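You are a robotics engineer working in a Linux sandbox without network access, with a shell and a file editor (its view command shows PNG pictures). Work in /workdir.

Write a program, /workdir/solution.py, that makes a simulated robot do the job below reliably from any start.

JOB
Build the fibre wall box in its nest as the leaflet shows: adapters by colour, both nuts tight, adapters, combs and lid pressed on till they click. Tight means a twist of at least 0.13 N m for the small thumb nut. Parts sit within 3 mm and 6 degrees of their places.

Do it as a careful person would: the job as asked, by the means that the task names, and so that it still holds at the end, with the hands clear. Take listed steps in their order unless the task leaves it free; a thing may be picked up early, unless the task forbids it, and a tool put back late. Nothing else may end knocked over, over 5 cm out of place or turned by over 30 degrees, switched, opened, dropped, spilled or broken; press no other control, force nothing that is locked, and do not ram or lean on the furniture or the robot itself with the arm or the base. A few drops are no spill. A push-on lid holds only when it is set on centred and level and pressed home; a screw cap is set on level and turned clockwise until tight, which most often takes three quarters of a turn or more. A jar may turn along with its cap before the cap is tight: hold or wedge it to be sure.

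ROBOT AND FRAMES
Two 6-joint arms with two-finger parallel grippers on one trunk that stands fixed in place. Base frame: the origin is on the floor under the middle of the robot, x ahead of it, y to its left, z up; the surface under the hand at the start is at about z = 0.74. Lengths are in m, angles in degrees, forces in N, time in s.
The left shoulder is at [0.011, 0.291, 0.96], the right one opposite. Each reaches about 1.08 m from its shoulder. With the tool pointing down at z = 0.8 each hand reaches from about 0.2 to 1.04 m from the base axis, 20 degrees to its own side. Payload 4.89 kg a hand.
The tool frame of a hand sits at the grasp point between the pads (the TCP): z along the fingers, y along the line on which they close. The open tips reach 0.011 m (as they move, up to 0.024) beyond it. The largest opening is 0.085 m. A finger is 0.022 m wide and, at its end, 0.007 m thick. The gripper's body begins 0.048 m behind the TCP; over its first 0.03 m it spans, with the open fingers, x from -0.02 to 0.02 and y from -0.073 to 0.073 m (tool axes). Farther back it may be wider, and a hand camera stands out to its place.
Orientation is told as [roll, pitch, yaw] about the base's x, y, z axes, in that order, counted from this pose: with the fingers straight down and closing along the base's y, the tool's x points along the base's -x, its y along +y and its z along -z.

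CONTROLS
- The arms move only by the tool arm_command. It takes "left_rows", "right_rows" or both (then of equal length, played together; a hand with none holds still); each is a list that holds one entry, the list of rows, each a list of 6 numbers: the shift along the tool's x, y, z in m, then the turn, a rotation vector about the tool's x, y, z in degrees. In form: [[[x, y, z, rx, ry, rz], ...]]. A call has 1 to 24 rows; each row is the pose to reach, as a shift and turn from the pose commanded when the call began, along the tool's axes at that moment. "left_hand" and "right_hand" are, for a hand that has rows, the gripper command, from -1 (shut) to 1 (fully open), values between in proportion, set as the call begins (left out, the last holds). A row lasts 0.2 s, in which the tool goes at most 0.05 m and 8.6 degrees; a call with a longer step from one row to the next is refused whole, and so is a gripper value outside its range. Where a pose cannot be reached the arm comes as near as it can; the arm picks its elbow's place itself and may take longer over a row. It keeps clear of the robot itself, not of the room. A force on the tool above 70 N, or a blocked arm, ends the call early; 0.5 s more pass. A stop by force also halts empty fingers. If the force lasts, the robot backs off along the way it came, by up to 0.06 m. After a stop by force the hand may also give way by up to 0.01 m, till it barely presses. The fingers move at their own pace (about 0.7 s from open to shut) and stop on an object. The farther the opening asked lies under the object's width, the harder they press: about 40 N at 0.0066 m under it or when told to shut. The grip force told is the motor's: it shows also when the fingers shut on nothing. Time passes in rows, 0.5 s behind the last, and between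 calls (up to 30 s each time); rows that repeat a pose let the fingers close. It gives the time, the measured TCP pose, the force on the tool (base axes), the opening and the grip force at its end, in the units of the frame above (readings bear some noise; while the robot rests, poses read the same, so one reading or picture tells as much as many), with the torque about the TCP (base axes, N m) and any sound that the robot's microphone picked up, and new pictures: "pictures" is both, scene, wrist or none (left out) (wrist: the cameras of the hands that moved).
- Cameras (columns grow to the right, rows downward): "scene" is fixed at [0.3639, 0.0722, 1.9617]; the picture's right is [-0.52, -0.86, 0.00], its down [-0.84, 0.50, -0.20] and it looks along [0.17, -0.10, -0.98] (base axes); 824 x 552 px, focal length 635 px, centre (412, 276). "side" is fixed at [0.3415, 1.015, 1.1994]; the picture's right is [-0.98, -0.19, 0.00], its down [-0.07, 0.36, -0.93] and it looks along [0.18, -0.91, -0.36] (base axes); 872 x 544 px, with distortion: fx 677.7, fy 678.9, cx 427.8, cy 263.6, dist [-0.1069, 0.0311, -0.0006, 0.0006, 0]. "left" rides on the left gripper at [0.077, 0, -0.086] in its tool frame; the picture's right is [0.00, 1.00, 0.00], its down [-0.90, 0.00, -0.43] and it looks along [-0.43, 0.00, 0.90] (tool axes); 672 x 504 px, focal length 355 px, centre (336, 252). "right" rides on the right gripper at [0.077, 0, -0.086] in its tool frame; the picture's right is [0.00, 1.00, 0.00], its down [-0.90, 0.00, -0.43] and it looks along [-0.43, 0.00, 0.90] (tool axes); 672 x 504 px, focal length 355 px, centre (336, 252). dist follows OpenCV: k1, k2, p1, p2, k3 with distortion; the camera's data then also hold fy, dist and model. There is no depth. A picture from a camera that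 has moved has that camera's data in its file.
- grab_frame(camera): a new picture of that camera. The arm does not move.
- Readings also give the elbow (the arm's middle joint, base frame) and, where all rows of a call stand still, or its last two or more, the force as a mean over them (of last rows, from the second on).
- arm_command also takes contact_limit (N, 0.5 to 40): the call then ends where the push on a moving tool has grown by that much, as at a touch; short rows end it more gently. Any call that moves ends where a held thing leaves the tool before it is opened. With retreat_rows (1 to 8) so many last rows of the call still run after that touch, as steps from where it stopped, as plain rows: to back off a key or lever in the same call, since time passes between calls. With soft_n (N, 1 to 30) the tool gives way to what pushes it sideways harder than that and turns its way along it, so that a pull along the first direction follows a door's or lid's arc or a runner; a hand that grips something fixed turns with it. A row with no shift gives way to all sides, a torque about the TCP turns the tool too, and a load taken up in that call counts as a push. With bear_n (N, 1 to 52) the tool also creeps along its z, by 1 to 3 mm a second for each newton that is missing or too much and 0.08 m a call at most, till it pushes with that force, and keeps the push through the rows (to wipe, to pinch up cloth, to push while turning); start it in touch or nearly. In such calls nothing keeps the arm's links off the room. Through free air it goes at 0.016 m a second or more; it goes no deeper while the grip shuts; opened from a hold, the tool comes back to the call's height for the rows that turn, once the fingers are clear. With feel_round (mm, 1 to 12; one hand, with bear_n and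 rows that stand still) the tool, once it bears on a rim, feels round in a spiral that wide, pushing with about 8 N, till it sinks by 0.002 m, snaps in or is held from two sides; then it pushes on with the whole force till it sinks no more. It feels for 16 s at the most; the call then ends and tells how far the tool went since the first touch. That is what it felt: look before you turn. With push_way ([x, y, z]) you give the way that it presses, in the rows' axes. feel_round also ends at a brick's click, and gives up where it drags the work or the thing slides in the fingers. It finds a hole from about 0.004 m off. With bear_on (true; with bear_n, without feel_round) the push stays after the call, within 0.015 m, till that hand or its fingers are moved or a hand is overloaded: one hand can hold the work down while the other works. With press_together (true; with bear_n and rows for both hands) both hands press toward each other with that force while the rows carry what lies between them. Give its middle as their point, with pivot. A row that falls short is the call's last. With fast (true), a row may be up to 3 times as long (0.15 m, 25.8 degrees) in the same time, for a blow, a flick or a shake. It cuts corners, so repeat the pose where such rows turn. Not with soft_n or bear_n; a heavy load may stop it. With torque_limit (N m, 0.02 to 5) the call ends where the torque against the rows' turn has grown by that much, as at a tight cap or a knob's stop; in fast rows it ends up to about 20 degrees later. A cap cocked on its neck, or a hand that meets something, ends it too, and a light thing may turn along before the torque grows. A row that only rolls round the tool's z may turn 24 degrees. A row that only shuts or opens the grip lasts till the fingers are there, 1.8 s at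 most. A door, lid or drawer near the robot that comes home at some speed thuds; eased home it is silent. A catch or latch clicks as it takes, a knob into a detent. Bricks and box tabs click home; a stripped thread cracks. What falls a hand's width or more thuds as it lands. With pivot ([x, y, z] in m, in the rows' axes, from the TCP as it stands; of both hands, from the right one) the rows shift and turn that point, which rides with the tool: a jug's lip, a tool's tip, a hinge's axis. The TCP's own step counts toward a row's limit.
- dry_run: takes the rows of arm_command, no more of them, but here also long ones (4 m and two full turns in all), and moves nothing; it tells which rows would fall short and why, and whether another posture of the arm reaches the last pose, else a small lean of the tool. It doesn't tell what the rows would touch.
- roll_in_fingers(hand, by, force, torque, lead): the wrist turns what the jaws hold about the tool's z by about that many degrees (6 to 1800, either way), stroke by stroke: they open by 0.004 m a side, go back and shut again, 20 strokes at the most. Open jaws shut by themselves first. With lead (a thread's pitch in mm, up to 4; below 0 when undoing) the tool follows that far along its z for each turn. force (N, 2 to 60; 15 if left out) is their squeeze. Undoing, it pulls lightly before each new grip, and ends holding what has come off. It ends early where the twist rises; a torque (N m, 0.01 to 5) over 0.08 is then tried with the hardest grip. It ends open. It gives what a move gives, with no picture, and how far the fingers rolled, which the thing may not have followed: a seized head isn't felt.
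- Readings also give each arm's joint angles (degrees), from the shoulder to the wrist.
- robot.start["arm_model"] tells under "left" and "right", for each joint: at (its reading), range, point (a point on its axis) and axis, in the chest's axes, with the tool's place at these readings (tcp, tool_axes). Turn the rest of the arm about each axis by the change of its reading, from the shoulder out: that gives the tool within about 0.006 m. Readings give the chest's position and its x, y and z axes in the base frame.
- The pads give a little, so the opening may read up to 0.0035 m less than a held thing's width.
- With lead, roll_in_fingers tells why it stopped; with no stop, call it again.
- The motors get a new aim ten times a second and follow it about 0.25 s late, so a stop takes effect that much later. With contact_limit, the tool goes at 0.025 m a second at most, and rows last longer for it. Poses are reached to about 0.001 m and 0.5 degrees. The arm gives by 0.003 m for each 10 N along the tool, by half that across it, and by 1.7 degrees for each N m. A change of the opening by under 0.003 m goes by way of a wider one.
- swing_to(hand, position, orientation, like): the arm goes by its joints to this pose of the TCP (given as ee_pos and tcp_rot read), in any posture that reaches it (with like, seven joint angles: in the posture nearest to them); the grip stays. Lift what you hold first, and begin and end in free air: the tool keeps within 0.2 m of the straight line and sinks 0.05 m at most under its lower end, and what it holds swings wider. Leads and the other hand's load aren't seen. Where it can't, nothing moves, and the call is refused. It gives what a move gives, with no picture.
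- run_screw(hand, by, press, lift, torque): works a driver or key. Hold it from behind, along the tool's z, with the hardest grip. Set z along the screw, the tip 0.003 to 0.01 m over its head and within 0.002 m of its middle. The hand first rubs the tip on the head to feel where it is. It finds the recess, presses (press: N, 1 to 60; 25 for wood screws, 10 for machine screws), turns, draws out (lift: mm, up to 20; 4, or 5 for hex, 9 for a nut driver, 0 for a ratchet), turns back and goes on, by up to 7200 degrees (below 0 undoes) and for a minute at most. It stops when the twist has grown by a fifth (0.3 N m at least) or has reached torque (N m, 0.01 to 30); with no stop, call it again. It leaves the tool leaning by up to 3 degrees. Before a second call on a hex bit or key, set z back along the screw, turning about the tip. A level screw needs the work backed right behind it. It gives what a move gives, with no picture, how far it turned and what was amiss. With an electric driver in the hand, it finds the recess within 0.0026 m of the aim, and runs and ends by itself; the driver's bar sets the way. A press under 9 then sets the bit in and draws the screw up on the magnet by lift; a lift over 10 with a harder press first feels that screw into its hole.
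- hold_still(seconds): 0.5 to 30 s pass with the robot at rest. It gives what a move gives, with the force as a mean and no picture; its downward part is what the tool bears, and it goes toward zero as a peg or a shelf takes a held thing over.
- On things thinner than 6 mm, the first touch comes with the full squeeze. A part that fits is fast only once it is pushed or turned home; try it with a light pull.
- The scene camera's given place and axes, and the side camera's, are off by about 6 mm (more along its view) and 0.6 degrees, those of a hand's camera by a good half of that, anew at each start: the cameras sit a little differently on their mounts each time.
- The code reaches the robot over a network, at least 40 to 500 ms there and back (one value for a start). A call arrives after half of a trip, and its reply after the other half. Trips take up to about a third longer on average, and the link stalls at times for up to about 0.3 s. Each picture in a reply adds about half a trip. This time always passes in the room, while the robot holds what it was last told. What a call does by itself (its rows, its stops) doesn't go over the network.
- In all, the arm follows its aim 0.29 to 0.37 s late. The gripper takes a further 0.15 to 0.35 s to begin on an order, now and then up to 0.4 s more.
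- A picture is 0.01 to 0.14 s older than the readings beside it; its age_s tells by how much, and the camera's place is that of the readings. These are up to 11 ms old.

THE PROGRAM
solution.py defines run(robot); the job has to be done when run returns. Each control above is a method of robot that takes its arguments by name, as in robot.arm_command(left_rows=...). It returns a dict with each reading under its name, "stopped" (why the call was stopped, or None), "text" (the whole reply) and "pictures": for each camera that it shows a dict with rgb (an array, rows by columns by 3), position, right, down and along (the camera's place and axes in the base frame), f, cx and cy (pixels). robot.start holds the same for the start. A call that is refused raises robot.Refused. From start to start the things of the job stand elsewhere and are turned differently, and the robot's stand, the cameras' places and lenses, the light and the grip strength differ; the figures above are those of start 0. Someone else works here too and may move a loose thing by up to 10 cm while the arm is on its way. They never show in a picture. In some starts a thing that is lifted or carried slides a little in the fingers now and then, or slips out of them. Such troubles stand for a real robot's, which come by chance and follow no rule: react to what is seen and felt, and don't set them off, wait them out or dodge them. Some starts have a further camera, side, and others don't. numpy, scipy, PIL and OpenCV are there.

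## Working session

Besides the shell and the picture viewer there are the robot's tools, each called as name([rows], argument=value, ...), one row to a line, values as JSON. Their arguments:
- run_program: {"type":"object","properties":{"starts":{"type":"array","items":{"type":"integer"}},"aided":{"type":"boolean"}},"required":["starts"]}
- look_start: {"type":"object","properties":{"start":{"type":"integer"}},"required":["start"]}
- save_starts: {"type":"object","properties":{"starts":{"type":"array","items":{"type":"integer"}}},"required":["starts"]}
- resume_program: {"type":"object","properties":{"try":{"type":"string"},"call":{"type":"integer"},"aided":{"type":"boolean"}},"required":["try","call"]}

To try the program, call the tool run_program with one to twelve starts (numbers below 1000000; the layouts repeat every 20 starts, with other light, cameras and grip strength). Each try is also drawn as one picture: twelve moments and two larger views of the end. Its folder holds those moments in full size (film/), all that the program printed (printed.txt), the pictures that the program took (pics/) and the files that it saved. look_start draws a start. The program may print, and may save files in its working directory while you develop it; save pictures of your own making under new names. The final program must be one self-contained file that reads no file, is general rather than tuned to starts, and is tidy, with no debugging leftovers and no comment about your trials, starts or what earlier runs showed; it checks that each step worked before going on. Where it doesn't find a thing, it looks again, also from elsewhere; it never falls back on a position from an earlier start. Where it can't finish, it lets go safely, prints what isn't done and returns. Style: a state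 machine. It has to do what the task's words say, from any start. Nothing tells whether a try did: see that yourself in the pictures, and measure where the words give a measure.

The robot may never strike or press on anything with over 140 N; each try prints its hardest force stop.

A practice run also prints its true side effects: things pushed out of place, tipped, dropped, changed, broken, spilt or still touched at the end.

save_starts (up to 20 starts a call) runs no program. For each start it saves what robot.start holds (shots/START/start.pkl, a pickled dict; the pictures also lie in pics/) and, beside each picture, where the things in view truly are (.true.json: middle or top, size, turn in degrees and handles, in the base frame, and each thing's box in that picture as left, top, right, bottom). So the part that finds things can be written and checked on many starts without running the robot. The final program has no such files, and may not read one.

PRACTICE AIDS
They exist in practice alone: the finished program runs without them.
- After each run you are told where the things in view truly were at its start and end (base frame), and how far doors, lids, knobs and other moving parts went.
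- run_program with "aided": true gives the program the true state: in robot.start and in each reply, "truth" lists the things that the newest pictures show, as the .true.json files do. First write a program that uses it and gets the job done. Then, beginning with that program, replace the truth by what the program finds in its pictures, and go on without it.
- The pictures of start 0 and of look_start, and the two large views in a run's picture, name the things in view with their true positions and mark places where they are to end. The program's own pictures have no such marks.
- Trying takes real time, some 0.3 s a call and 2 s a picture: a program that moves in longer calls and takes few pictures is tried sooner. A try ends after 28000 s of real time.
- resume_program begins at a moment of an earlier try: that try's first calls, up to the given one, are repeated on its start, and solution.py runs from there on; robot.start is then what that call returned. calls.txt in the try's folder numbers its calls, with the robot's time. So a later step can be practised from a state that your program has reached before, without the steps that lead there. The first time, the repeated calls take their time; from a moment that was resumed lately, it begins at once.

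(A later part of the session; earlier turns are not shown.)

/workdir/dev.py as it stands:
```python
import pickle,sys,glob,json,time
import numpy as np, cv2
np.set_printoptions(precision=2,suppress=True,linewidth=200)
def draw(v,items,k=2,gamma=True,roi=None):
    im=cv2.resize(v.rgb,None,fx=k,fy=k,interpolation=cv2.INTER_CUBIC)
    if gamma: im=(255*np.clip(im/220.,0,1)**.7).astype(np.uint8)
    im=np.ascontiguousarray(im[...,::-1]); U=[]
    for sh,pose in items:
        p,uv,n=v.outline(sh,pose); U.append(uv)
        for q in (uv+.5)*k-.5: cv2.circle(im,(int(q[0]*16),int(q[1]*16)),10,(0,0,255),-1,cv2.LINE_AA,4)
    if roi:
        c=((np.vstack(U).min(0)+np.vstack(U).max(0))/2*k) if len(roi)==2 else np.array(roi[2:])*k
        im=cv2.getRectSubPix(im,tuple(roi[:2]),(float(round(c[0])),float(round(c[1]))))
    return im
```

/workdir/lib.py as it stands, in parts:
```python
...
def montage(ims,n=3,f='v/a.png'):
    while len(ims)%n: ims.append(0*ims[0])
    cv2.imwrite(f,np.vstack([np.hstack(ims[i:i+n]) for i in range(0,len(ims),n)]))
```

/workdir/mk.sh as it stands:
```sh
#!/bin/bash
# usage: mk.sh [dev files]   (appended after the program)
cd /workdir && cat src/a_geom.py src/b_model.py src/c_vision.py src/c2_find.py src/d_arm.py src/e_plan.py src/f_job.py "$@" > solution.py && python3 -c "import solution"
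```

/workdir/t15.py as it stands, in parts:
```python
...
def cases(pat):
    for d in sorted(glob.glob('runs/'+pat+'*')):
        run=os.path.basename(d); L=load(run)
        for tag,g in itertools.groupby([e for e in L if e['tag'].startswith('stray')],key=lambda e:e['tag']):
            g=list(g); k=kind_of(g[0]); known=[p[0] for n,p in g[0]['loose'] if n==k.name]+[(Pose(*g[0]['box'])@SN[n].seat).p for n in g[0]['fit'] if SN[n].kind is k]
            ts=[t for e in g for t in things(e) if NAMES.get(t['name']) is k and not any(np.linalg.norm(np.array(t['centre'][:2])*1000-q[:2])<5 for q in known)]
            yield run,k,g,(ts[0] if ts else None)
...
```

```bash
cd /workdir && cat src/d_arm.py src/e_plan.py
```

```text
# ---------------------------------------------------------------- the arms

ARM_REACH = 806.0
ROLL_LIMIT = 165.0
WALL_GAP = 75.0
BENCH_GAP = 120.0


class Setback(Exception):
    """Something went wrong that a new look and a new attempt may put right."""


class Impasse(Exception):
    """The job can't go on."""


def tool_pose(position, yaw, lean=(0.0, 0.0)):
    """The tool pointing down at this yaw, then leant by a rotation vector about base x and y."""
    return Pose(position, turn((lean[0], lean[1], 0)) @ turn((0, 0, yaw)) @ DOWN)


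def lean_of(tool):
    axis = np.cross((0, 0, -1), tool.r[:, 2])[:2]
    size = np.linalg.norm(axis)
    return axis * np.degrees(np.arcsin(min(size, 1.0))) / max(size, 1e-9)


def poses_of(course):
    """Tool poses of a course: rows of position, yaw and lean."""
    return [tool_pose(c[:3], c[3], c[4:]) for c in course]


def eased(course, stride):
    """The poses of the rows that run along a course, starting and ending gently."""
    steps = np.diff(course, axis=0)
    run = np.r_[0, np.cumsum(np.maximum(np.linalg.norm(steps[:, :3], axis=1) / stride,
                                        np.linalg.norm(steps[:, 3:], axis=1) / 7.8))]
    count = 1
    while True:
        paces = np.minimum(np.minimum(1 + np.arange(count), count - np.arange(count)) / 3, 1)
        if paces.sum() >= run[-1]:
            break
        count += 1
    marks = np.cumsum(paces) / paces.sum() * run[-1]
    return poses_of(np.stack([np.interp(marks, run, column) for column in np.transpose(course)], 1))


class Arm:
    """One arm with its gripper and camera. Poses are in mm, in the base frame.

    tool is the measured pose. aim is where the tool would be if nothing were in its way.
    box is the box as this arm's camera saw it. clicked follows the sounds of snap fits.
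    """

    def __init__(self, robot, name):
        self.robot, self.name = robot, name
        self.side = 1 if name == "left" else -1
        self.foot = (np.array(robot.start["arm_model"][name]["point"][0])
                     + robot.start["chest position"]) * 1000
        self.rest = tool_pose((440, 430 if self.side > 0 else -330, 1020), 0)
        self.mount_error = np.zeros(6)
        self.box = self.bench_tone = None
        self.clicked = False
        self.read(robot.start)
        self.aim = self.tool

    def read(self, reply):
        self.reply = reply
        angles = reply[self.name + "_tcp_rot"]
        self.tool = Pose(np.array(reply[self.name + "_ee_pos"]) * 1000,
                         Rotation.from_euler("xyz", angles, degrees=True).as_matrix() @ DOWN)
        self.opening = reply[self.name + "_grip_width"] * 1000
        self.force = np.array(reply.get(self.name + "_mean force", reply[self.name + "_wrist_force"]))
        self.twist = reply[self.name + "_torque"][2]
        heard = str(reply.get("heard"))
        if "snap" in heard or "pop" in heard:
            self.clicked = heard.rfind("snap") > heard.rfind("pop")

    def posture(self, tool):
        """Heading of the arm's plane, the forearm's end and the wrist's roll for a tool pose."""
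        wrist = tool.p - 242 * tool.r[:, 2] - self.foot
        offset = -134.0 * self.side
        heading = np.arctan2(wrist[1], wrist[0]) - np.arcsin(offset / max(np.hypot(*wrist[:2]), 135))
        across = np.array([-np.sin(heading), np.cos(heading), 0])
        outward = np.cross(tool.r[:, 2], across)
        outward /= np.linalg.norm(outward)
        forearm_end = self.foot + wrist - 100 * outward - offset * across
        back = -tool.r[:, 0]
        roll = np.arctan2(-np.cross(outward, back) @ tool.r[:, 2], outward @ back)
        return np.degrees(heading), forearm_end, np.degrees(roll)

    def leeway(self, tool, wall_y):
        """By how many mm the pose is within reach and keeps the forearm off the wall."""
        _, forearm_end, roll = self.posture(tool)
        stretch = np.linalg.norm(forearm_end - self.foot)
        return min(stretch - 250, ARM_REACH - stretch, 5 * (ROLL_LIMIT - abs(roll)),
                   forearm_end[1] - wall_y - WALL_GAP, forearm_end[2] - NOMINAL_BENCH_Z - BENCH_GAP,
                   self.side * tool.p[1] + 220)

    def coordinates(self, tool):
        """Position, unwrapped yaw and lean: the coordinates in which the tool moves straight."""
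        lean = lean_of(tool)
        yaw = Pose(r=turn((-lean[0], -lean[1], 0)) @ tool.r).yaw
        heading = self.posture(tool)[0]
        return np.r_[tool.p, heading + wrap(yaw - heading), lean]

    @property
    def roll_angle(self):
        """The upright tool's yaw, counted from the arm's plane."""
        return self.coordinates(self.tool)[3] - self.posture(self.tool)[0]

    def send(self, poses, opening=None, **options):
        """One arm_command through these poses. Returns why it stopped, or None."""
        back = self.aim.inv()
        rows = []
        for pose in poses:
            step = back @ pose
            rows.append([float(v) for v in
                         np.r_[step.p / 1000, Rotation.from_matrix(step.r).as_rotvec(degrees=True)]])
        options[self.name + "_rows"] = [rows]
        if opening is not None:
            options[self.name + "_hand"] = float(np.interp(opening, OPENINGS, GRIP_COMMANDS))
        self.read(self.robot.arm_command(**options))
        stopped = self.reply["stopped"]
        if not stopped:
            self.aim = poses[-1]
        elif "on the row's line" in stopped:
            self.aim = poses[-1].shifted(dz=self.tool.p[2] - poses[-1].p[2])
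        else:
            self.aim = self.tool
        return stopped

    def follow(self, poses, opening=None, **options):
        """Goes through free air along these poses."""
        for i in range(0, len(poses), 24):
            stopped = self.send(poses[i:i + 24], opening, **options)
            if stopped:
                raise Setback(stopped)
        self.aim = self.tool

    def move(self, target, opening=None, stride=45.0):
        self.follow(eased([self.coordinates(self.aim), self.coordinates(target)], stride), opening)

    def rise(self, height):
        self.move(self.aim.shifted(dz=height))

    def lower(self, target, limit, pace=2.5):
        """Goes straight down to the target, or until it meets something. Returns why it stopped."""
        height = self.aim.p[2] - target.p[2]
        poses = [target.shifted(dz=dz) for dz in np.linspace(height, 0, int(abs(height) / pace) + 2)[1:]]
        for i in range(0, len(poses), 21):
            part = poses[i:i + 21]
            stopped = self.send(part + part[-1:] * 2, contact_limit=limit)
            if stopped:
                return stopped
        return None

    def descend(self, target):
        """Feels its way down to a target in free air, and corrects its aim just before it."""
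        for height in (7, 0):
            if self.lower(target.shifted(dz=height), 7, pace=4):
                raise Setback("the hand met something on its way down")
            self.aim = self.tool

    def grip(self, opening):
        self.send([self.aim], opening)

    def roll(self, axis, height, angle, **options):
        """Turns the upright tool about an axis to this angle from the arm's plane."""
        start = self.coordinates(self.aim)
        yaw = self.posture(self.aim)[0] + angle
        course = np.linspace(start, (*axis, height, yaw, 0, 0), 2 + int(abs(yaw - start[3]) / 23))
        return self.send(poses_of(course[1:]), **options)

    def tighten(self, twist):
        """Turns the nut between the fingers clockwise. Returns whether this twist was reached."""
        self.read(self.robot.roll_in_fingers(hand=self.name, by=360, force=30, torque=twist,
                                             lead=THREAD_PITCH))
        self.aim = self.tool
        return "torque asked for" in str(self.reply["stopped"])

    def look(self, opening=None):
        """A picture from rest."""
        self.follow([self.aim], opening, pictures="wrist")
        return View(self.reply["pictures"][self.name], self.mount_error, self.opening, self.tool)


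# ---------------------------------------------------------------- what stands where

class Scene:
    """The bench with the box, the parts fitted in it and the loose parts."""

    def __init__(self, box, bench):
        self.box, self.bench = box, bench
        self.loose, self.fitted, self.last_seen = [], [], {}
        x, y = np.indices(np.array(Bench.CELLS) * Bench.CELL) + Bench.CORNER[:, None, None]
        self.surroundings = np.float32(np.where(y < bench.wall_y, 1000, 0))
        if bench.leaflet:
            self.surroundings += bench.leaflet.heights(x, y)

    def assembly(self, box):
        """Shapes and poses of the box and of what is fitted in it."""
        return [(BOX, box), (BOX_FITTINGS, box)] + [(s.kind.shape, box @ s.seat) for s in self.fitted]

    def update(self, chart):
        """Takes in the loose parts that the chart shows and forgets those that it shows gone."""
        for shape, pose in self.assembly(self.box):
            chart.take(shape, pose)
        if self.bench.leaflet:
            chart.take(self.bench.leaflet, self.bench.leaflet.pose)
        for part in [p for p in self.loose if chart.lacks(p)]:
            self.forget(part)
        for new in chart.find_parts():
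            rivals = [p for p in self.loose if p.covers(new) or new.covers(p)]
            if not self.bench.holds(new.pose.p[None])[0] or any(self.outranks(p, new) for p in rivals):
                continue
            self.loose = [p for p in self.loose if p not in rivals] + [new]

    @staticmethod
    def outranks(old, new):
        if old.kind is new.kind:
            return old.seen_from < 0.8 * new.seen_from and np.linalg.norm(old.pose.p - new.pose.p) < 5
        return old.kind.size[0] > 2 * new.kind.size[0] and old.kind.paint == new.kind.paint

    def forget(self, part):
        self.loose.remove(part)
        self.last_seen[part.kind] = part.pose.p

    def parts(self, kind):
        return [p for p in self.loose if p.kind is kind]


class Relief:
    """The height of everything in the scene over each mm of the bench, widened by a margin."""

    def __init__(self, scene, margin, without=None):
        things = scene.assembly(scene.box) + [(p.kind.shape, p.pose) for p in scene.loose if p is not without]
        self.z = scene.box.p[2]
        heights = np.zeros_like(scene.surroundings)
        for hull in sorted((pose(h) for shape, pose in things for h in shape.hulls), key=lambda h: h[:, 2].max()):
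            cells = np.int32(np.round((hull[:, :2] - Bench.CORNER)[:, ::-1] * 8))
            cv2.fillConvexPoly(heights, cv2.convexHull(cells), float(hull[:, 2].max() - self.z), shift=3)
        disc = cv2.getStructuringElement(cv2.MORPH_ELLIPSE, (2 * margin + 1,) * 2)
        self.heights = cv2.dilate(np.maximum(heights, scene.surroundings), disc)

    def depth(self, points, floor=0.0):
        """How deep the deepest of these points lies in something; below zero if all are clear."""
        cells = np.clip(np.int32(np.round(points[:, :2] - Bench.CORNER)), 0, np.array(self.heights.shape) - 1)
        return float((np.maximum(self.heights[tuple(cells.T)], floor) + self.z - points[:, 2]).max())


@cache
def hand_points(opening, width):
    """Points on the underside of the hand, for fingers that close from opening to width."""
    tip, half = tip_reach(width), opening / 2
    points = [(x, y, -70) for x in (55, 78, 100) for y in (0, 16, 32)]
    points += [(x, y, -42) for x in (-20, 0, 20) for y in (30, 45, 60, 73)]
    points += [(x, y, tip - up) for x in np.linspace(-11, 11, 7) for up in (0, 8, 20)
               for y in np.linspace(width / 2, half + 7.5, 5)]
    points += [(x, half + out, tip - up) for x in (-7.5, 0, 7.5) for out, up in ((11, 6), (15, 14), (22, 36))]
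    for radius, z in ((48, -80), (60, -160), (75, -230), (75, -300)):
        points += [(radius * np.cos(a), radius * np.sin(a), z) for a in np.linspace(0, np.pi, 9)]
    return np.vstack([points, np.array(points) * (1, -1, 1)])


@cache
def underside(kind):
    x, y = [np.linspace(-size / 2, size / 2, int(size / 8) + 2) for size in kind.size[:2]]
    return np.array([(a, b, 0) for a in x for b in y])


# ---------------------------------------------------------------- planning

VANTAGE_DISTANCE = 140.0


@dataclass(frozen=True)
class Grip:
    """A way to hold a kind of part. A plain one is good for fitting it; others only for moving it."""
    cost: float
    yaw: float
    offset: float
    lean: float
    lift: float
    width: float
    opening: float
    plain: bool

    def tool_in_part(self, kind):
        axes = turn((0, -self.lean, 0)) @ DOWN
        tips = np.array([self.offset + 0.22 * self.lean, 0,
                         kind.tip_height + self.lift + 11 * abs(np.sin(np.radians(self.lean)))])
        return Pose.flat(0, 0, 0, self.yaw) @ Pose(tips - axes[:, 2] * tip_reach(self.width), axes)


@cache
def grips(kind):
    """All ways to hold this kind, the best first."""
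    length, width, height = kind.size
    if kind.round or kind.knob:
        holds = [(0.01 * (yaw % 90), yaw, 0, kind.knob or width, True) for yaw in range(0, 360, 15)]
    else:
        def offsets(size):
            return np.linspace(-1, 1, 9 if size > 60 else 5) * min(0.42 * size, 62)

        holds = [(25 * abs(x) / length, yaw, x, width, x == 0) for yaw in (0, 180) for x in offsets(length)]
        if kind.flange:
            holds += [(9, yaw, x, 12.4, False) for yaw in (90, 270) for x in (-13.5, 13.5)]
        elif length < 80:
            holds += [(3 + length / 10 + 25 * abs(y) / width, yaw, y, length, False)
                      for yaw in (90, 270) for y in offsets(width)]
    found = []
    for cost, yaw, offset, across, square in holds:
        for lean in (0, -8, 8, -15, 15, -22, 22, -30, 30):
            for lift in (0, 2.5, 5):
                for play, risk in ((14, 0), (9, 1.5), (5, 5), (3, 12)):
                    if height - kind.tip_height - lift > 2 and across + play < OPENINGS[-1] + 4:
                        plain = square and lean == 0 and lift == 0
                        found.append(Grip(cost + 0.35 * abs(lean) + 0.6 * lift ** 2 + risk + 12 * (not plain),
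                                          yaw, offset, lean, lift, across, min(across + play, OPENINGS[-1]), plain))
    return sorted(found, key=lambda grip: grip.cost)


@dataclass
class Grasp:
    """A grip on one part by one arm. It is direct if the arm can go on to fit the part."""
    cost: float
    arm: Arm
    part: Part
    grip: Grip
    tool: Pose
    direct: bool


def in_hand(kind, grip):
    """The part's pose in the tool frame. A round part counts as turned with the hand."""
    held = grip.tool_in_part(kind).inv()
    return held @ Pose.flat(0, 0, 0, grip.yaw) if kind.round else held


def seat_pose(scene, arm, step, held):
    """The tool pose that puts a part, held like this, in its seat. None if out of reach."""
    poses = [arm.box @ step.seat @ Pose.flat(0, 0, 0, yaw) @ held.inv() for yaw in (0, 180)]
    poses = [pose for pose in poses if arm.leeway(pose, scene.bench.wall_y) > 5]
    return min(poses, key=lambda pose: abs(arm.posture(pose)[2]), default=None)


def plan_grasp(scene, arms, step, part, relief):
    """The best grasp of this part, or None. The first of the arms is preferred."""
    best = None
    for grip in grips(part.kind):
        if best and grip.cost > best.cost:
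            break
        tool = part.pose @ grip.tool_in_part(part.kind)
        points = tool(hand_points(grip.opening, grip.width))
        if relief.depth(points) > -0.5:
            continue
        crowding = sum(relief.depth(points + (dx, dy, 0)) > -0.5 for dx in (-2, 2) for dy in (-2, 2))
        for order, arm in enumerate(arms):
            leeway = min(arm.leeway(pose, scene.bench.wall_y) for pose in (tool, tool.shifted(dz=80)))
            if leeway < 0:
                continue
            direct = grip.plain and seat_pose(scene, arm, step, in_hand(part.kind, grip)) is not None
            turning = abs(arm.coordinates(tool)[3] - arm.coordinates(arm.aim)[3])
            cost = (grip.cost + 12 * (grip.plain and not direct) + 3 * min(crowding, 1) + 2 * order
                    + 0.15 * max(0, 20 - leeway) + 0.006 * (turning + abs(arm.posture(tool)[2])))
            if best is None or cost < best.cost:
                best = Grasp(cost, arm, part, grip, tool, direct)
    return best


def plan_spare_place(scene, arms, step, held):
    """A tool pose that lays the held part on free bench, from where it can be fitted directly."""
    arm, kind = arms[0], step.kind
    now = arm.tool @ held
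    wide, narrow = Relief(scene, 24), Relief(scene, 1)
    spots = [scene.box((x, y, 0)) for x in range(-280, 81, 20) for y in range(-340, 421, 20)]
    spots.sort(key=lambda spot: np.linalg.norm(spot - now.p))
    for spot in spots:
        for swing in (0, 45, -45, 90, -90):
            place = Pose.flat(*spot, now.yaw + swing)
            ground = place(underside(kind))
            tool = place @ held.inv()
            if (spot[0] > 400 and wide.depth(ground) < 0.1 and arm.leeway(tool, scene.bench.wall_y) > 10
                    and scene.bench.holds(np.vstack([ground + (d, d, 0) for d in (-30, 30)])).all()
                    and any(a.leeway(tool_pose(tool.p, 0), scene.bench.wall_y) > 25 for a in arms)):
                grasp = plan_grasp(scene, arms, step, Part(kind, place), narrow)
                if grasp and grasp.direct and grasp.cost < 5:
                    return tool
                break
    return None


def plan_vantage(scene, arm, spot, yaw):
    """A tool pose that points at the spot from as nearly above it as the arm can, or None."""
    relief = Relief(scene, 10)
    homeward = (arm.rest.p - spot) * (1, 1, 0) + (-150, 50, 0)
    homeward /= np.linalg.norm(homeward)
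    for lean in range(0, 41, 8):
        for back in (0, 40, 80):
            pose = tool_pose(spot + back * homeward, yaw, lean * np.cross((0, 0, 1), homeward)[:2])
            pose.p -= VANTAGE_DISTANCE * pose.r[:, 2]
            if arm.leeway(pose, scene.bench.wall_y) > 10 and relief.depth(pose(hand_points(85, 85)), 70) < -10:
                return pose
    return None


def plan_route(scene, arm, goal, points, floor):
    """The rows of a way to the goal that keeps these tool points over everything, or None."""
    relief = Relief(scene, 10)
    start, end = arm.coordinates(arm.aim), arm.coordinates(goal)
    back = min(start[0], end[0], scene.box.p[0])
    detours = ([], [(back, start[1], start)], [(back, end[1], end)],
               [(back - 60, start[1], start), (back - 60, end[1], end)])
    best = (np.inf, None)
    for detour in detours:
        corners = [start] + [np.r_[x, y, like[2:]] for x, y, like in detour] + [end]
        course = np.vstack([np.linspace(a, b, 2 + int(max(np.abs(b - a)[[0, 1, 3]]) / 8))
                            for a, b in zip(corners, corners[1:])])
        needed = course[:, 2] + [relief.depth(pose(points), floor) + 10 for pose in poses_of(course)]
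        run = np.r_[0, np.cumsum(np.linalg.norm(np.diff(course[:, :2], axis=0), axis=1))]
        hump = np.minimum(np.maximum.accumulate(needed), np.maximum.accumulate(needed[::-1])[::-1])
        ends = np.maximum(hump[[0, -1]], (start[2], end[2]))
        hump[[0, -1]] = ends
        course[:, 2] = (hump[None] - 0.6 * abs(run[:, None] - run[None])).max(1)
        cost = run[-1] + 4 * course[:, 2].max()
        if cost < best[0] and all(arm.leeway(pose, scene.bench.wall_y) > -8 for pose in poses_of(course)):
            best = (cost, course)
        if best[1] is not None and needed.max() < scene.box.p[2] + 140:
            break
    if best[1] is None:
        return None
    course = best[1]
    legs = [([start, course[0]], 30), (course, 45), ([course[-1], end], 30)]
    return [pose for leg, stride in legs if np.ptp(leg, axis=0).max() > 0.05
            for pose in eased(np.array(leg), stride)] or [goal]
```

```bash
cd /workdir && cat src/f_job.py
```

```text
# ---------------------------------------------------------------- the job

WIDE_OPEN = OPENINGS[-1]
SURVEY_STATIONS = ((780, -18), (690, 0), (470, 0))
SURVEY_LANES = (280, 170, 350)
NUT_FREE, NUT_HELD_LIGHTLY = 23.0, 13.5
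NUT_TURNS = 4.5
NUT_TWISTS = (0.18, 0.17, 0.16, 0.15, 0.14)
SIDE_STEPS = ((0, 0), (0.7, 0.5), (-0.7, -0.5), (0.7, -0.7), (-0.7, 0.7), (1.5, 0), (-1.5, 0), (0, 1.5), (0, -1.5))
ATTEMPTS_PER_STEP = 30


class State(Enum):
    SURVEY = auto()
    APPROACH = auto()
    SEARCH = auto()
    GRASP = auto()
    CARRY = auto()
    SET_ASIDE = auto()
    INSERT = auto()
    PRESS = auto()
    SCREW = auto()
    RELEASE = auto()
    CHECK = auto()
    RECOVER = auto()
    LEAVE = auto()
    DONE = auto()


class Job:
    """The state machine. Each state is a method of its name that returns the next state."""

    def __init__(self, robot):
        self.robot = robot
        self.arms = [Arm(robot, "left"), Arm(robot, "right")]
        self.scene = self.grasp_plan = self.grasp_view = self.held = self.seat = None
        self.surveys = self.searches = self.attempts = 0

    @property
    def arm(self):
        return self.arms[0]

    @property
    def to_do(self):
        return STEPS[len(self.scene.fitted) if self.scene else 0:]

    @property
    def step(self):
        return self.to_do[0]

    def work(self):
        state = State.SURVEY
        while state is not State.DONE:
            self.attempts += state in (State.APPROACH, State.RECOVER)
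            try:
                if self.attempts > ATTEMPTS_PER_STEP and state is not State.LEAVE:
                    raise Impasse("too many attempts at one step")
                state = getattr(self, state.name.lower())()
            except (Setback, self.robot.Refused) as why:
                print(f"Setback in {state.name}: {why}")
                state = State.DONE if state is State.LEAVE else State.RECOVER
            except Impasse as why:
                print(f"Can't go on: {why}")
                state = State.DONE if state is State.LEAVE else State.LEAVE
        print("Not done: " + ", ".join(s.name for s in self.to_do) if self.to_do else "The box is built.")

    # ---- moving and looking

    def travel(self, goal, opening=None):
        """Takes the working hand, with what it holds, to the goal over everything in the scene."""
        width = round(self.arm.opening)
        if self.held:
            points, floor = np.vstack([hand_points(width, width), self.held(underside(self.step.kind))]), 14
        else:
            points, floor = hand_points(WIDE_OPEN, width), 50
        rows = plan_route(self.scene, self.arm, goal, points, floor)
        if rows is None:
            raise Setback("no free way for the arm")
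        self.arm.follow(rows, opening)

    def take_over(self, arm):
        """Makes this arm the working one and puts the other to rest."""
        if arm is not self.arm:
            self.travel(self.arm.rest, WIDE_OPEN)
            self.arms.reverse()

    def note(self, arm, view):
        self.scene.update(Chart(view, arm.bench_tone, arm.box.p[2]))

    def sweep(self):
        """Pictures of the whole bench from both hands, each time from other places."""
        lane = SURVEY_LANES[self.surveys % len(SURVEY_LANES)]
        self.surveys += 1
        views = {}
        for arm in self.arms:
            views[arm] = []
            for x, pitch in SURVEY_STATIONS:
                arm.move(tool_pose((x, lane * arm.side, arm.rest.p[2]), 0, (0, pitch)), WIDE_OPEN)
                views[arm].append(arm.look())
            arm.move(arm.rest)
        return views

    def look_along(self, start, end):
        """Pictures of the ground between two points, from both sides."""
        views = []
        for share, side in ((0.75, 1), (0.75, -1), (0.25, -1), (0.25, 1)):
            spot = np.r_[(start + share * (end - start))[:2], self.scene.box.p[2]]
            pose = plan_vantage(self.scene, self.arm, spot, side * (45 + 60 * share) + 10 * self.searches)
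            if pose:
                self.travel(pose, WIDE_OPEN)
                views.append(self.arm.look())
        return views

    def measure_box(self, arm, nest):
        """Calibrates the arm's camera on the box. Returns whether the model fits the pictures."""
        views = []
        for place, yaw, lean in (((-10, 0, 150), 0, (0, 0)), ((-30, 0, 110), 0, (0, -25)),
                                 ((-20, -30, 85), -90, (0, 0)), ((-20, 30, 85), 90, (0, 0)),
                                 ((-20, 0, 110), 90 * arm.side, (-22 * arm.side, 0))):
            arm.move(tool_pose(nest(place), yaw + nest.yaw, lean))
            views.append(arm.look())
        arm.rise(60)
        arm.move(arm.rest)
        arm.mount_error[:] = 0
        arm.box, support = calibrate(views, nest)
        return support > 0.6

    def surroundings(self, part=None):
        """Shapes and poses of all that may hide a part in a picture."""
        return self.scene.assembly(self.arm.box) + [(p.kind.shape, p.pose) for p in self.scene.loose
                                                    if p is not part]

    def pinpoint(self, part, view):
        """Fits a loose part's pose to a close picture. Returns whether it is really there."""
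        kind, others = part.kind, self.surroundings(part)
        turns = (0, -12, 12, -25, 25) if kind.size[0] < 40 and not kind.round else (0,)
        pose, support = max((fit_edges([view], kind.shape, part.pose @ Pose.flat(0, 0, 0, yaw),
                                       kind.free_axes, (9, 6, 4, 3, 2, 1.5), others) for yaw in turns),
                            key=itemgetter(1))
        if support > 0.45:
            part.pose = pose
        return support > 0.45

    def holds_part(self):
        return abs(self.arm.opening - self.grasp_plan.grip.width + 1) < 3

    def let_go(self):
        self.arm.grip(self.arm.opening + 9)
        self.held = None
        self.arm.rise(self.step.kind.viewing_height)

    # ---- states

    def survey(self):
        """Finds the nest, calibrates both hand cameras on it and lists the loose parts."""
        if self.surveys == len(SURVEY_LANES):
            raise Impasse("the box in its nest is not to be found")
        views = self.sweep()
        nest = find_nest(sum(views.values(), []))
        if nest is None or not all(self.measure_box(arm, nest) for arm in self.arms):
            return State.SURVEY
        charts = []
        for arm in self.arms:
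            arm.bench_tone = bench_tone(views[arm])
            charts += [Chart(view, arm.bench_tone, arm.box.p[2]) for view in views[arm]]
        self.scene = Scene(self.arm.box, Bench(charts, self.arm.box))
        for chart in charts:
            self.scene.update(chart)
        return State.APPROACH

    def missing(self):
        kinds = [step.kind for step in self.to_do]
        return [kind for kind in kinds if len(self.scene.parts(kind)) < kinds.count(kind)]

    def choose(self, parts):
        plans = [plan_grasp(self.scene, self.arms, self.step, part, Relief(self.scene, 1, part))
                 for part in parts]
        if not any(plans):
            raise Impasse(f"no way to take hold of the {self.step.kind.name}")
        return min(filter(None, plans), key=lambda plan: plan.cost)

    def approach(self):
        """Brings a hand over the next part and measures where it lies now."""
        kind = self.step.kind
        if self.missing() and self.searches < (2 if self.scene.parts(kind) else 5):
            return State.SEARCH
        if not self.scene.parts(kind):
            raise Impasse(f"no {kind.name} is to be found")
        plan = self.choose(self.scene.parts(kind))
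        self.take_over(plan.arm)
        self.travel(plan.tool.shifted(dz=kind.viewing_height), WIDE_OPEN)
        view = self.arm.look()
        self.note(self.arm, view)
        near = [p for p in self.scene.parts(kind) if np.linalg.norm(p.pose.p - plan.part.pose.p) < 12]
        if not near:
            raise Setback(f"the {kind.name} is not where it was")
        if not self.pinpoint(near[0], view):
            self.scene.forget(near[0])
            raise Setback(f"what looked like the {kind.name} does not fit its shape")
        self.grasp_plan, self.searches = self.choose(near[:1]), 0
        return State.GRASP

    def search(self):
        """Looks for missing parts: first around where they were last, then over the whole bench."""
        self.searches += 1
        spot = self.scene.last_seen.get(self.missing()[0])
        if self.searches == 1 and spot is not None:
            self.take_over(max(self.arms, key=lambda arm: arm.side * spot[1] + 100 * (arm is self.arm)))
            self.travel(tool_pose((min(spot[0] - 20, 780), max(spot[1], self.scene.bench.wall_y + 270),
                                   self.scene.box.p[2] + 190), 0), WIDE_OPEN)
            self.note(self.arm, self.arm.look())
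        else:
            self.travel(self.arm.rest, WIDE_OPEN)
            for arm, views in self.sweep().items():
                for view in views:
                    self.note(arm, view)
        return State.APPROACH

    def grasp(self):
        """Closes on the part and notes how it sits in the fingers."""
        plan, kind = self.grasp_plan, self.step.kind
        self.take_over(plan.arm)
        arm, above = self.arm, plan.tool.shifted(dz=50)
        if arm.aim.angle_to(above) > 10 or np.hypot(*(arm.aim.p - above.p)[:2]) > 12:
            self.travel(above)
        arm.move(above, plan.grip.opening)
        arm.descend(plan.tool)
        view, tool = arm.look(opening=0), arm.tool
        if not self.holds_part():
            raise Setback(f"the fingers closed to {arm.opening:.0f} mm, not on the {kind.name}")
        self.scene.forget(plan.part)
        place = tool @ in_hand(kind, plan.grip)
        length = np.r_[tool.r[:2, 0], 0] / np.linalg.norm(tool.r[:2, 0])
        place.p += length * ((plan.part.pose.p - place.p) @ length)
        place.p[2] = plan.part.pose.p[2]
        axes = [np.r_[length, 0, 0, 0]]
        if kind.knob:
            place.r, axes = plan.part.pose.r, FLAT_AXES
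        fitted, support = max((fit_edges([view], kind.shape, place.shifted(*shift * length), np.array(axes),
                                         (3, 2, 1.5), self.surroundings()) for shift in (0, -1.5, 1.5)),
                              key=lambda fit: fit[1] - 0.05 * np.linalg.norm(fit[0].p - place.p))
        self.held, self.grasp_view = tool.inv() @ (fitted if support > 0.5 else place), view
        return State.CARRY if plan.direct else State.SET_ASIDE

    def carry(self):
        """Takes the part over its seat and makes sure that it has not slid."""
        self.seat = seat_pose(self.scene, self.arm, self.step, self.held)
        if self.seat is None:
            return State.SET_ASIDE
        self.travel(self.seat.shifted(dz=self.step.entry + 10))
        view = self.arm.look()
        if not self.holds_part():
            raise Setback("the part is no longer in the fingers")
        if has_slid(self.grasp_view, view, self.step.kind.shape, self.held):
            raise Setback("the part has slid in the fingers")
        return State.INSERT

    def set_aside(self):
        """Lays the held part on free bench, to take it anew."""
        place = plan_spare_place(self.scene, self.arms, self.step, self.held) or self.grasp_view.tool
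        self.travel(place.shifted(dz=25))
        self.arm.lower(place.shifted(dz=-6), 5, pace=3)
        pose = place @ self.held
        self.let_go()
        self.scene.loose.append(Part(self.step.kind, Pose.flat(*pose.p[:2], self.arm.box.p[2], pose.yaw), np.inf))
        return State.APPROACH

    def insert(self):
        """Lowers the part into its guides, trying a little to each side if it stands on them."""
        arm, step = self.arm, self.step
        arm.clicked = False
        for dx, dy in SIDE_STEPS:
            arm.move(self.seat.shifted(dx, dy, step.entry + 4))
            arm.lower(self.seat.shifted(dx, dy, -2), 10, pace=2)
            if arm.clicked:
                return State.RELEASE
            if not self.holds_part():
                raise Setback("the part is no longer in the fingers")
            if arm.tool.p[2] - self.seat.p[2] < step.standoff + 1.6:
                return State.SCREW if step.kind is NUT else State.RELEASE
            arm.move(arm.aim.shifted(dz=self.seat.p[2] + step.entry + 4 - arm.aim.p[2]), stride=10)
        raise Setback(f"{step.name} does not go into its seat")

    def screw(self):
        """Runs the nut down in long strokes with a light grip, then tightens it to a set twist."""
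        arm = self.arm
        self.held = None
        stud, height = (arm.box @ self.step.seat).p[:2], arm.tool.p[2]
        turns = 0.0
        for _ in range(11):
            arm.grip(NUT_FREE)
            arm.roll(stud, height, 135)
            arm.grip(NUT_HELD_LIGHTLY)
            stopped = arm.roll(stud, max(height - 0.75 * THREAD_PITCH, self.seat.p[2]), -135, torque_limit=0.06)
            stroke = (135 - arm.roll_angle) / 360
            turns, height = turns + stroke, max(height - stroke * THREAD_PITCH, self.seat.p[2])
            if stopped and turns > NUT_TURNS:
                break
        for twist in NUT_TWISTS if turns > NUT_TURNS else ():
            arm.grip(NUT_FREE)
            arm.roll(stud, height, 0)
            if arm.tighten(twist):
                print(f"{self.step.name}: tightened to {twist} N m after {turns:.1f} turns")
                return State.RELEASE
        self.let_go()
        raise Impasse(f"{self.step.name} does not come down tight")

    def release(self):
        self.let_go()
        return State.PRESS if self.step.click_force and not self.arm.clicked else State.CHECK

    def press(self):
        """Pushes on the part's top with the finger tips, a little harder each time, until it clicks."""
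        arm, step = self.arm, self.step
        opening = self.grasp_plan.grip.width - 15
        top = Pose((arm.box @ step.seat)((0, 0, step.kind.size[2] + tip_reach(opening))), self.seat.r)
        arm.move(top.shifted(dz=12), opening)
        arm.lower(top.shifted(dz=-2), 6)
        for _ in range(12):
            if arm.clicked or arm.force[2] > step.click_force:
                break
            arm.send([arm.aim.shifted(dz=-dz) for dz in (1.5, 3, 3, 3)])
        arm.move(self.seat.shifted(dz=step.kind.viewing_height), stride=20)
        if not arm.clicked:
            self.scene.loose.append(Part(step.kind, (arm.box @ step.seat).shifted(dz=step.standoff), 0))
            raise Setback(f"{step.name} does not click")
        return State.CHECK

    def check(self):
        """Looks whether the part sits in its place."""
        arm, step = self.arm, self.step
        seat = arm.box @ step.seat
        found, support = fit_edges([arm.look(WIDE_OPEN)], step.kind.shape, seat, step.kind.free_axes,
                                   (6, 4, 3, 2, 1.5), self.surroundings())
        if support < 0.45 or np.linalg.norm(found.p - seat.p) > 2.5 or found.angle_to(seat) > 5:
            raise Impasse(f"{step.name} does not sit in its place")
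        self.scene.fitted.append(step)
        self.attempts = 0
        return State.APPROACH if self.to_do else State.LEAVE

    def recover(self):
        """Gets the hand free and empty after a setback."""
        arm = self.arm
        if self.scene is None:
            return State.SURVEY
        if self.held and self.holds_part():
            return State.SET_ASIDE
        if self.held:
            self.scene.last_seen[self.step.kind] = (self.grasp_view.tool.p + arm.tool.p) / 2
        self.held = None
        arm.grip(arm.opening + 9)
        arm.rise(30)
        return State.APPROACH

    def leave(self):
        """Puts down what is held and takes the hands clear."""
        if self.held:
            self.set_aside()
        if self.scene:
            self.travel(self.arm.rest, WIDE_OPEN)
        return State.DONE


def run(robot):
    Job(robot).work()
```

```bash
cd /workdir && cat src/z_dev.py ex/drop.py lib.py t15.py an.py; nproc; free -g
```

```text
import pickle, sys, time, traceback
np.set_printoptions(precision=1, suppress=True, linewidth=200)
LOG = []; CALLS = [0]; JOB = [None]; ST = ['']
_F = open('dev.txt', 'w'); _print = print
def print(*a, **k):
    _print(*a, file=_F, flush=True)
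    if str(a[0]).startswith(('Setback', "Can't", 'Not done', 'The box', 'Traceback')): _print(*[str(x)[:150] for x in a])
_tighten = Arm.tighten
def tighten(self, twist):
    r = _tighten(self, twist); CALLS[0] += 1
    print(f"   #{CALLS[0]} t{self.reply['t']:.0f} tighten", twist, r, self.reply['stopped'], self.reply.get('fingers rolled'), self.reply.get('heard'), self.tool.p); return r
Arm.tighten = tighten
def _pp(p): return None if p is None else (p.p.copy(), p.r.copy())
_send = Arm.send
def send(self, poses, opening=None, **o):
    z0 = self.aim
    r = _send(self, poses, opening, **o); CALLS[0] += 1
    j = JOB[0]
    ref = j.seat if j and j.seat is not None and ST[0] in ('insert', 'press', 'screw', 'release') else poses[-1]
    print(f"   #{CALLS[0]} t{self.reply['t']:.0f} {self.name[0]} n{len(poses)} p{self.tool.p} d{self.tool.p - ref.p} a{self.tool.angle_to(ref):.1f} F{self.force} T{self.twist:.2f} w{self.opening:.1f} g{self.reply[self.name + '_grip_force']:.0f}",
          opening if opening is not None else '', self.reply.get('heard') or '', (r or '')[:90])
    if 'pictures' in o:
        pic = dict(self.reply['pictures'][self.name]); pic.pop('rgb')
        LOG.append(dict(call=CALLS[0], tag=ST[0] + ' ' + (j.to_do[0].name if j.to_do else ''), h=self.name, pic=pic, tool=_pp(self.tool), opening=self.opening,
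                        me=self.mount_error.copy(), held=_pp(j.held), box=_pp(self.box), truth=self.reply.get('truth'), tone=self.bench_tone,
                        fitted=len(j.scene.fitted) if j.scene else 0, loose=[(p.kind.name, _pp(p.pose)) for p in j.scene.loose] if j.scene else []))
    return r
Arm.send = send
def _wrap(name):
    f = getattr(Job, name)
    def g(self):
        ST[0] = name; t = time.process_time()
        print(f"{name.upper()} {self.to_do[0].name if self.to_do else ''}")
        r = f(self)
        if name == 'survey' and self.scene:
            print('  boxes', [(a.box.p, round(a.box.yaw, 2), a.mount_error) for a in self.arms], 'missing', [k.name for k in self.missing()], len(self.scene.loose))
        if name == 'approach' and r is State.GRASP:
            g_ = self.grasp_plan; print('  plan', g_.arm.name, g_.part.pose.p, round(g_.part.pose.yaw, 1), round(g_.cost, 1), g_.direct, [round(float(v), 1) for v in vars(g_.grip).values()])
        if name == 'grasp': print('  held', self.held.p, round(self.held.tilt, 1), round(self.held.yaw, 1))
        return r
    setattr(Job, name, g)
for _s in State:
    if _s is not State.DONE: _wrap(_s.name.lower())
_fit = fit_edges
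def fit_edges(views, shape, pose, axes, *a, **k):
    p, s = _fit(views, shape, pose, axes, *a, **k)
    if len(views) == 1 and ST[0] not in ('survey', 'approach', 'grasp'): print(f"     fit {sys._getframe(1).f_code.co_name} d{p.p - pose.p} a{p.angle_to(pose):.1f} s{s:.2f}")
    return p, s
_slid = has_slid
def has_slid(*a):
    r = _slid(*a); print('     slid', r); return r
def run(robot):
    JOB[0] = Job(robot)
    try: JOB[0].work()
    except Exception: print(traceback.format_exc()); _print(traceback.format_exc()[-400:])
    finally: pickle.dump(LOG, open('log.pkl', 'wb')); print('cpu', time.process_time())


# dev: build up to step k, then drop several parts on the way and photograph them
_carry = Job.carry
DROPS = [0]
def _setup(job):
    rng = np.random.default_rng(int(abs(job.arms[0].tool.p[0]*10 + job.arms[1].tool.p[1]*1000)))
    job.rng = rng
    job.k = int(rng.choice([1, 3, 5, 6, 8, 9, 11, 12, 14, 15]))
    keep = STEPS[:job.k + 1]; kinds = {keep[-1].kind}
    for i in rng.permutation(np.arange(job.k + 1, len(STEPS))):
        if STEPS[i].kind not in kinds and len(kinds) < 4: kinds.add(STEPS[i].kind); keep.append(STEPS[i])
    keep[job.k + 1:] = sorted(keep[job.k + 1:], key=lambda s: s.kind.size[0])
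    STEPS[:] = keep
    print('drops', [s.name for s in keep[job.k:]])
def carry(self):
    if len(self.scene.fitted) < self.k: return _carry(self)
    arm, step = self.arm, self.step
    seat = seat_pose(self.scene, arm, step, self.held)
    width = round(arm.opening); start = arm.tool.p
    rows = plan_route(self.scene, arm, seat.shifted(dz=step.entry + 10), np.vstack([hand_points(width, width), self.held(underside(step.kind))]), 14)
    rows = rows[-24:] if len(rows) <= 24 else (arm.follow(rows[:-24]) or rows[-24:])
    over = [i for i, r in enumerate(rows) if (abs(arm.box.inv()(r.p)[:2]) < (125, 150)).all()]
    i = max(1, int(self.rng.choice(over[:max(1, len(over) - 3)])) - 2)
    arm.send(rows[:i]); arm.send(rows[i:i + 6], opening=width + 12)
    self.held = None; end = arm.tool.p
    arm.grip(arm.opening); arm.rise(40)
    ST[0] = 'stray'; n = len(LOG)
    self.look_along(start if np.linalg.norm(start - end) < 300 else end + (start - end) * 300 / np.linalg.norm(start - end), end)
    for e in LOG[n:]: e['trail'] = (start, end); e['wall'] = self.scene.bench.wall_y; e['fit'] = [s.name for s in self.scene.fitted]
    STEPS.remove(step)
    return State.APPROACH if self.to_do else State.LEAVE
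Job.carry = carry
_wrap('carry')
_init = Job.__init__
def init(self, robot): _init(self, robot); _setup(self)
Job.__init__ = init
Job.missing = lambda self: [] if not self.to_do or self.scene.parts(self.step.kind) else [self.step.kind]
import glob,pickle,time,json,sys
for f in ('a_geom','b_model','c_vision','c2_find','d_arm','e_plan'): exec(open(f'/workdir/src/{f}.py').read())
from dev import draw
NAMES={'cable grommet':GROMMET,'fibre spool':SPOOL,'splitter module':SPLITTER,'cable clamp bar':BAR,'white splice cassette':CASSETTE,'cassette cover':COVER,'blue adapter':BLUE_ADAPTER,'green adapter':GREEN_ADAPTER,'small thumb nut':NUT,'splice comb':COMB}
def true_parts(things):
    if isinstance(things,dict): things=things['things']
    return [Part(NAMES[t['name']],Pose.flat(t['centre'][0]*1000,t['centre'][1]*1000,740,t['yaw']+(90 if t['name']=='splice comb' else 0))) for t in things if t['name'] in NAMES]
def layout(s):
    P=[]
    for f in glob.glob(f'/workdir/shots/{s%20}/pics/*.true.json'):
        for p in true_parts(json.load(open(f))):
            if not any(np.linalg.norm(q.pose.p-p.pose.p)<3 for q in P): P.append(p)
    return P
def mkview(e,me): return View(e['pic'],np.array(me),e['opening'],Pose(*e['tool']))
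def survey(d):
    L=pickle.load(open(d+'/log.pkl','rb')); R={e['h']:e for e in L if e['tag']=='result'}
    return [(e['h'],mkview(e,R[e['h']]['me'])) for e in L if e['tag']=='survey'],Pose(*R['right']['box']),L
KN={k.name:k for k in KINDS}; NAMES['wall box lid']=LID; SN={s.name:s for s in STEPS}
def load(run): 
    L=pickle.load(open(f'/workdir/runs/{run}/log.pkl','rb'))
    F=sorted(f for f in glob.glob(f'/workdir/runs/{run}/pics/*.png') if '/000_' not in f)
    F.sort(key=lambda f:int(f.split('/')[-1].split('_')[0]))
    assert len(F)==len(L),(len(F),len(L))
    for e,f in zip(L,F): e['run']=run; e['file']=f
    return L
def view_of(e):
    pic=dict(e['pic'],rgb=cv2.imread(e['file'])[...,::-1])
    return View(pic,np.array(e['me']),e['opening'],Pose(*e['tool']))
def things(e):
    t=e['truth'] or []
    return t['things'] if isinstance(t,dict) else t
def kind_of(e): return SN[e['tag'].split(' ',1)[1]].kind
def montage(ims,n=3,f='v/a.png'):
    while len(ims)%n: ims.append(0*ims[0])
    cv2.imwrite(f,np.vstack([np.hstack(ims[i:i+n]) for i in range(0,len(ims),n)]))
from lib import *
import os,itertools
np.set_printoptions(precision=0,suppress=True,linewidth=200)
def cases(pat):
    for d in sorted(glob.glob('runs/'+pat+'*')):
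        run=os.path.basename(d); L=load(run)
        for tag,g in itertools.groupby([e for e in L if e['tag'].startswith('stray')],key=lambda e:e['tag']):
            g=list(g); k=kind_of(g[0]); known=[p[0] for n,p in g[0]['loose'] if n==k.name]+[(Pose(*g[0]['box'])@SN[n].seat).p for n in g[0]['fit'] if SN[n].kind is k]
            ts=[t for e in g for t in things(e) if NAMES.get(t['name']) is k and not any(np.linalg.norm(np.array(t['centre'][:2])*1000-q[:2])<5 for q in known)]
            yield run,k,g,(ts[0] if ts else None)
if __name__=='__main__':
    for run,k,g,t in cases('014'):
        print(run[-2:],k.name,len(g),t and (np.array(t['centre'])*1000-g[0]['box'][0],t['tilt']))
import sys,re,glob,os
for d in sorted(sum([glob.glob('runs/'+a+'*') for a in sys.argv[1:]],[])):
    f=d+'/dev.txt' if os.path.exists(d+'/dev.txt') else d+'/printed.txt'
    T=open(f).read().split('\n'); st='';name=''; out=[]; dur={}; t0=0; ins=[]; sl=[]; ch=[]; ref=None; g=0
    for l in T:
        m=re.match(r'([A-Z_]{4,}) (.*)',l)
        if m:
            if st=='INSERT' and last: ins.append(f"{last[0]:.1f}"+(f"x{n}" if n>1 else '')+('!' if last[1] else ''))
            st,name=m.groups(); n=0; last=None
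        m=re.search(r'#(\d+) t(\d+) . n(\d+) p\[(.*?)\] d\[(.*?)\].*F\[(.*?)\]',l)
        if m:
            t=int(m[2]); dur[st]=dur.get(st,0)+t-t0; t0=t
            if st=='INSERT' and (int(m[3])>5): 
                z=float(m[5].split()[-1]); last=(z,'stopped' in l); n+= 1 if ((z<8 or 'stopped' in l) and not (int(m[3])>20 and 'stopped' not in l)) else 0
            mg=re.search(r' g(\d+)',l); g=max(g,int(mg[1])) if mg and st=='GRASP' else g
        m=re.search(r'fit (\S+) d\[(.*?)\] a(\S+) s(\S+)',l)
        if m:
            v=[float(x) for x in m[2].split()]; r=sum(x*x for x in v)**.5
            if m[1]=='slide_seen' and st=='GRASP': ref=r*(1 if v[2]>0 else -1)
            if m[1]=='slide_seen' and st=='CARRY': sl.append(f"{r*(1 if v[2]>0 else -1)-ref:.1f}")
            if m[1]=='check': ch.append((r,float(m[3]),float(m[4])))
        if l.startswith(('Setback',"Can't",'Not done','Traceback','SEARCH','SET_ASIDE')) or 'thud' in l or ' pop' in l or 'crack' in l or (' tighten 0' in l and 'True' not in l): out.append(f"[{t0}s {name}] {l[:130]}" if not l.startswith(('SEARCH','SET_ASIDE')) else l[:2]+':'+l.split(' ',1)[1])
    print('==',d,'t',t0,'grip',g,'built' if 'The box is built.' in T else 'FAILED','snaps',sum(l.count('snap')-l.count(' pop') for l in T), 'check max %.1f %.1f min s %.2f'%(max(c[0] for c in ch),max(c[1] for c in ch),min(c[2] for c in ch)) if ch else '')
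    if os.environ.get('V'): print('  ins',' '.join(ins))
    print('  ',' | '.join(out))
2
               total        used        free      shared  buff/cache   available
Mem:               3           0           3           0           0           3
Swap:              0           0           0
```

```bash
cd /workdir && ./mk.sh && python3 t15.py && cat dev.py && python3 - <<'E'
from t15 import *
C=list(cases('014'))
ims=[]
for i in (0,5,10,15,20,25):
    run,k,g,t=C[i]; im=cv2.imread(g[0]['file']); cv2.putText(im,f'{i} {k.name}',(5,20),0,.7,(0,0,255),2); ims.append(im)
montage(ims,3)
E
```

```text
45 thumb nut 4 (array([-112.,  201.,    6.]), 0)
45 comb 4 (array([-116., -189.,    5.]), 0)
45 splitter 4 (array([  8., -36.,  16.]), 0)
45 cassette cover 4 (array([-17., 184.,   8.]), 3)
47 grommet 4 (array([-138., -110.,    8.]), 103)
47 comb 4 (array([-182., -154.,    5.]), 0)
47 lid 4 None
47 cassette 4 (array([  49., -129.,   28.]), 13)
50 splitter 4 (array([ -32., -100.,   29.]), 19)
50 comb 4 (array([-143., -136.,    5.]), 0)
50 spool 4 (array([ 40., -35.,  21.]), 0)
50 cassette cover 4 (array([  22., -117.,   32.]), 20)
51 blue adapter 4 (array([   9., -166.,    5.]), 0)
51 thumb nut 4 (array([-160.,  156.,    6.]), 0)
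51 comb 4 (array([   1., -150.,   12.]), 158)
51 cassette cover 4 (array([   0., -141.,   22.]), 12)
52 comb 4 (array([ -16., -137.,   10.]), 13)
52 lid 4 None
52 cassette cover 4 (array([99., -1., 29.]), 17)
53 grommet 4 (array([ -89., -173.,   21.]), 0)
53 thumb nut 4 (array([-85., 155.,   6.]), 0)
53 green adapter 4 (array([ -50., -224.,    5.]), 0)
53 splitter 4 (array([  26., -152.,    6.]), 0)
54 clamp bar 4 (array([-135.,   27.,    4.]), 0)
54 comb 4 (array([ -72., -141.,    8.]), 15)
54 spool 4 (array([  56., -201.,    7.]), 0)
54 splitter 4 (array([-118., -144.,   12.]), 8)
55 comb 4 (array([ -44., -202.,    4.]), 0)
55 lid 4 None
55 cassette cover 4 (array([108.,  41.,  26.]), 14)
56 clamp bar 4 (array([-103.,  171.,    4.]), 0)
56 comb 4 (array([-67., -63.,  29.]), 151)
56 lid 4 None
56 cassette cover 4 (array([104., 159.,   4.]), 0)
import pickle,sys,glob,json,time
import numpy as np, cv2
np.set_printoptions(precision=2,suppress=True,linewidth=200)
def draw(v,items,k=2,gamma=True,roi=None):
    im=cv2.resize(v.rgb,None,fx=k,fy=k,interpolation=cv2.INTER_CUBIC)
    if gamma: im=(255*np.clip(im/220.,0,1)**.7).astype(np.uint8)
    im=np.ascontiguousarray(im[...,::-1]); U=[]
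    for sh,pose in items:
        p,uv,n=v.outline(sh,pose); U.append(uv)
        for q in (uv+.5)*k-.5: cv2.circle(im,(int(q[0]*16),int(q[1]*16)),10,(0,0,255),-1,cv2.LINE_AA,4)
    if roi:
        c=((np.vstack(U).min(0)+np.vstack(U).max(0))/2*k) if len(roi)==2 else np.array(roi[2:])*k
        im=cv2.getRectSubPix(im,tuple(roi[:2]),(float(round(c[0])),float(round(c[1]))))
    return im
```

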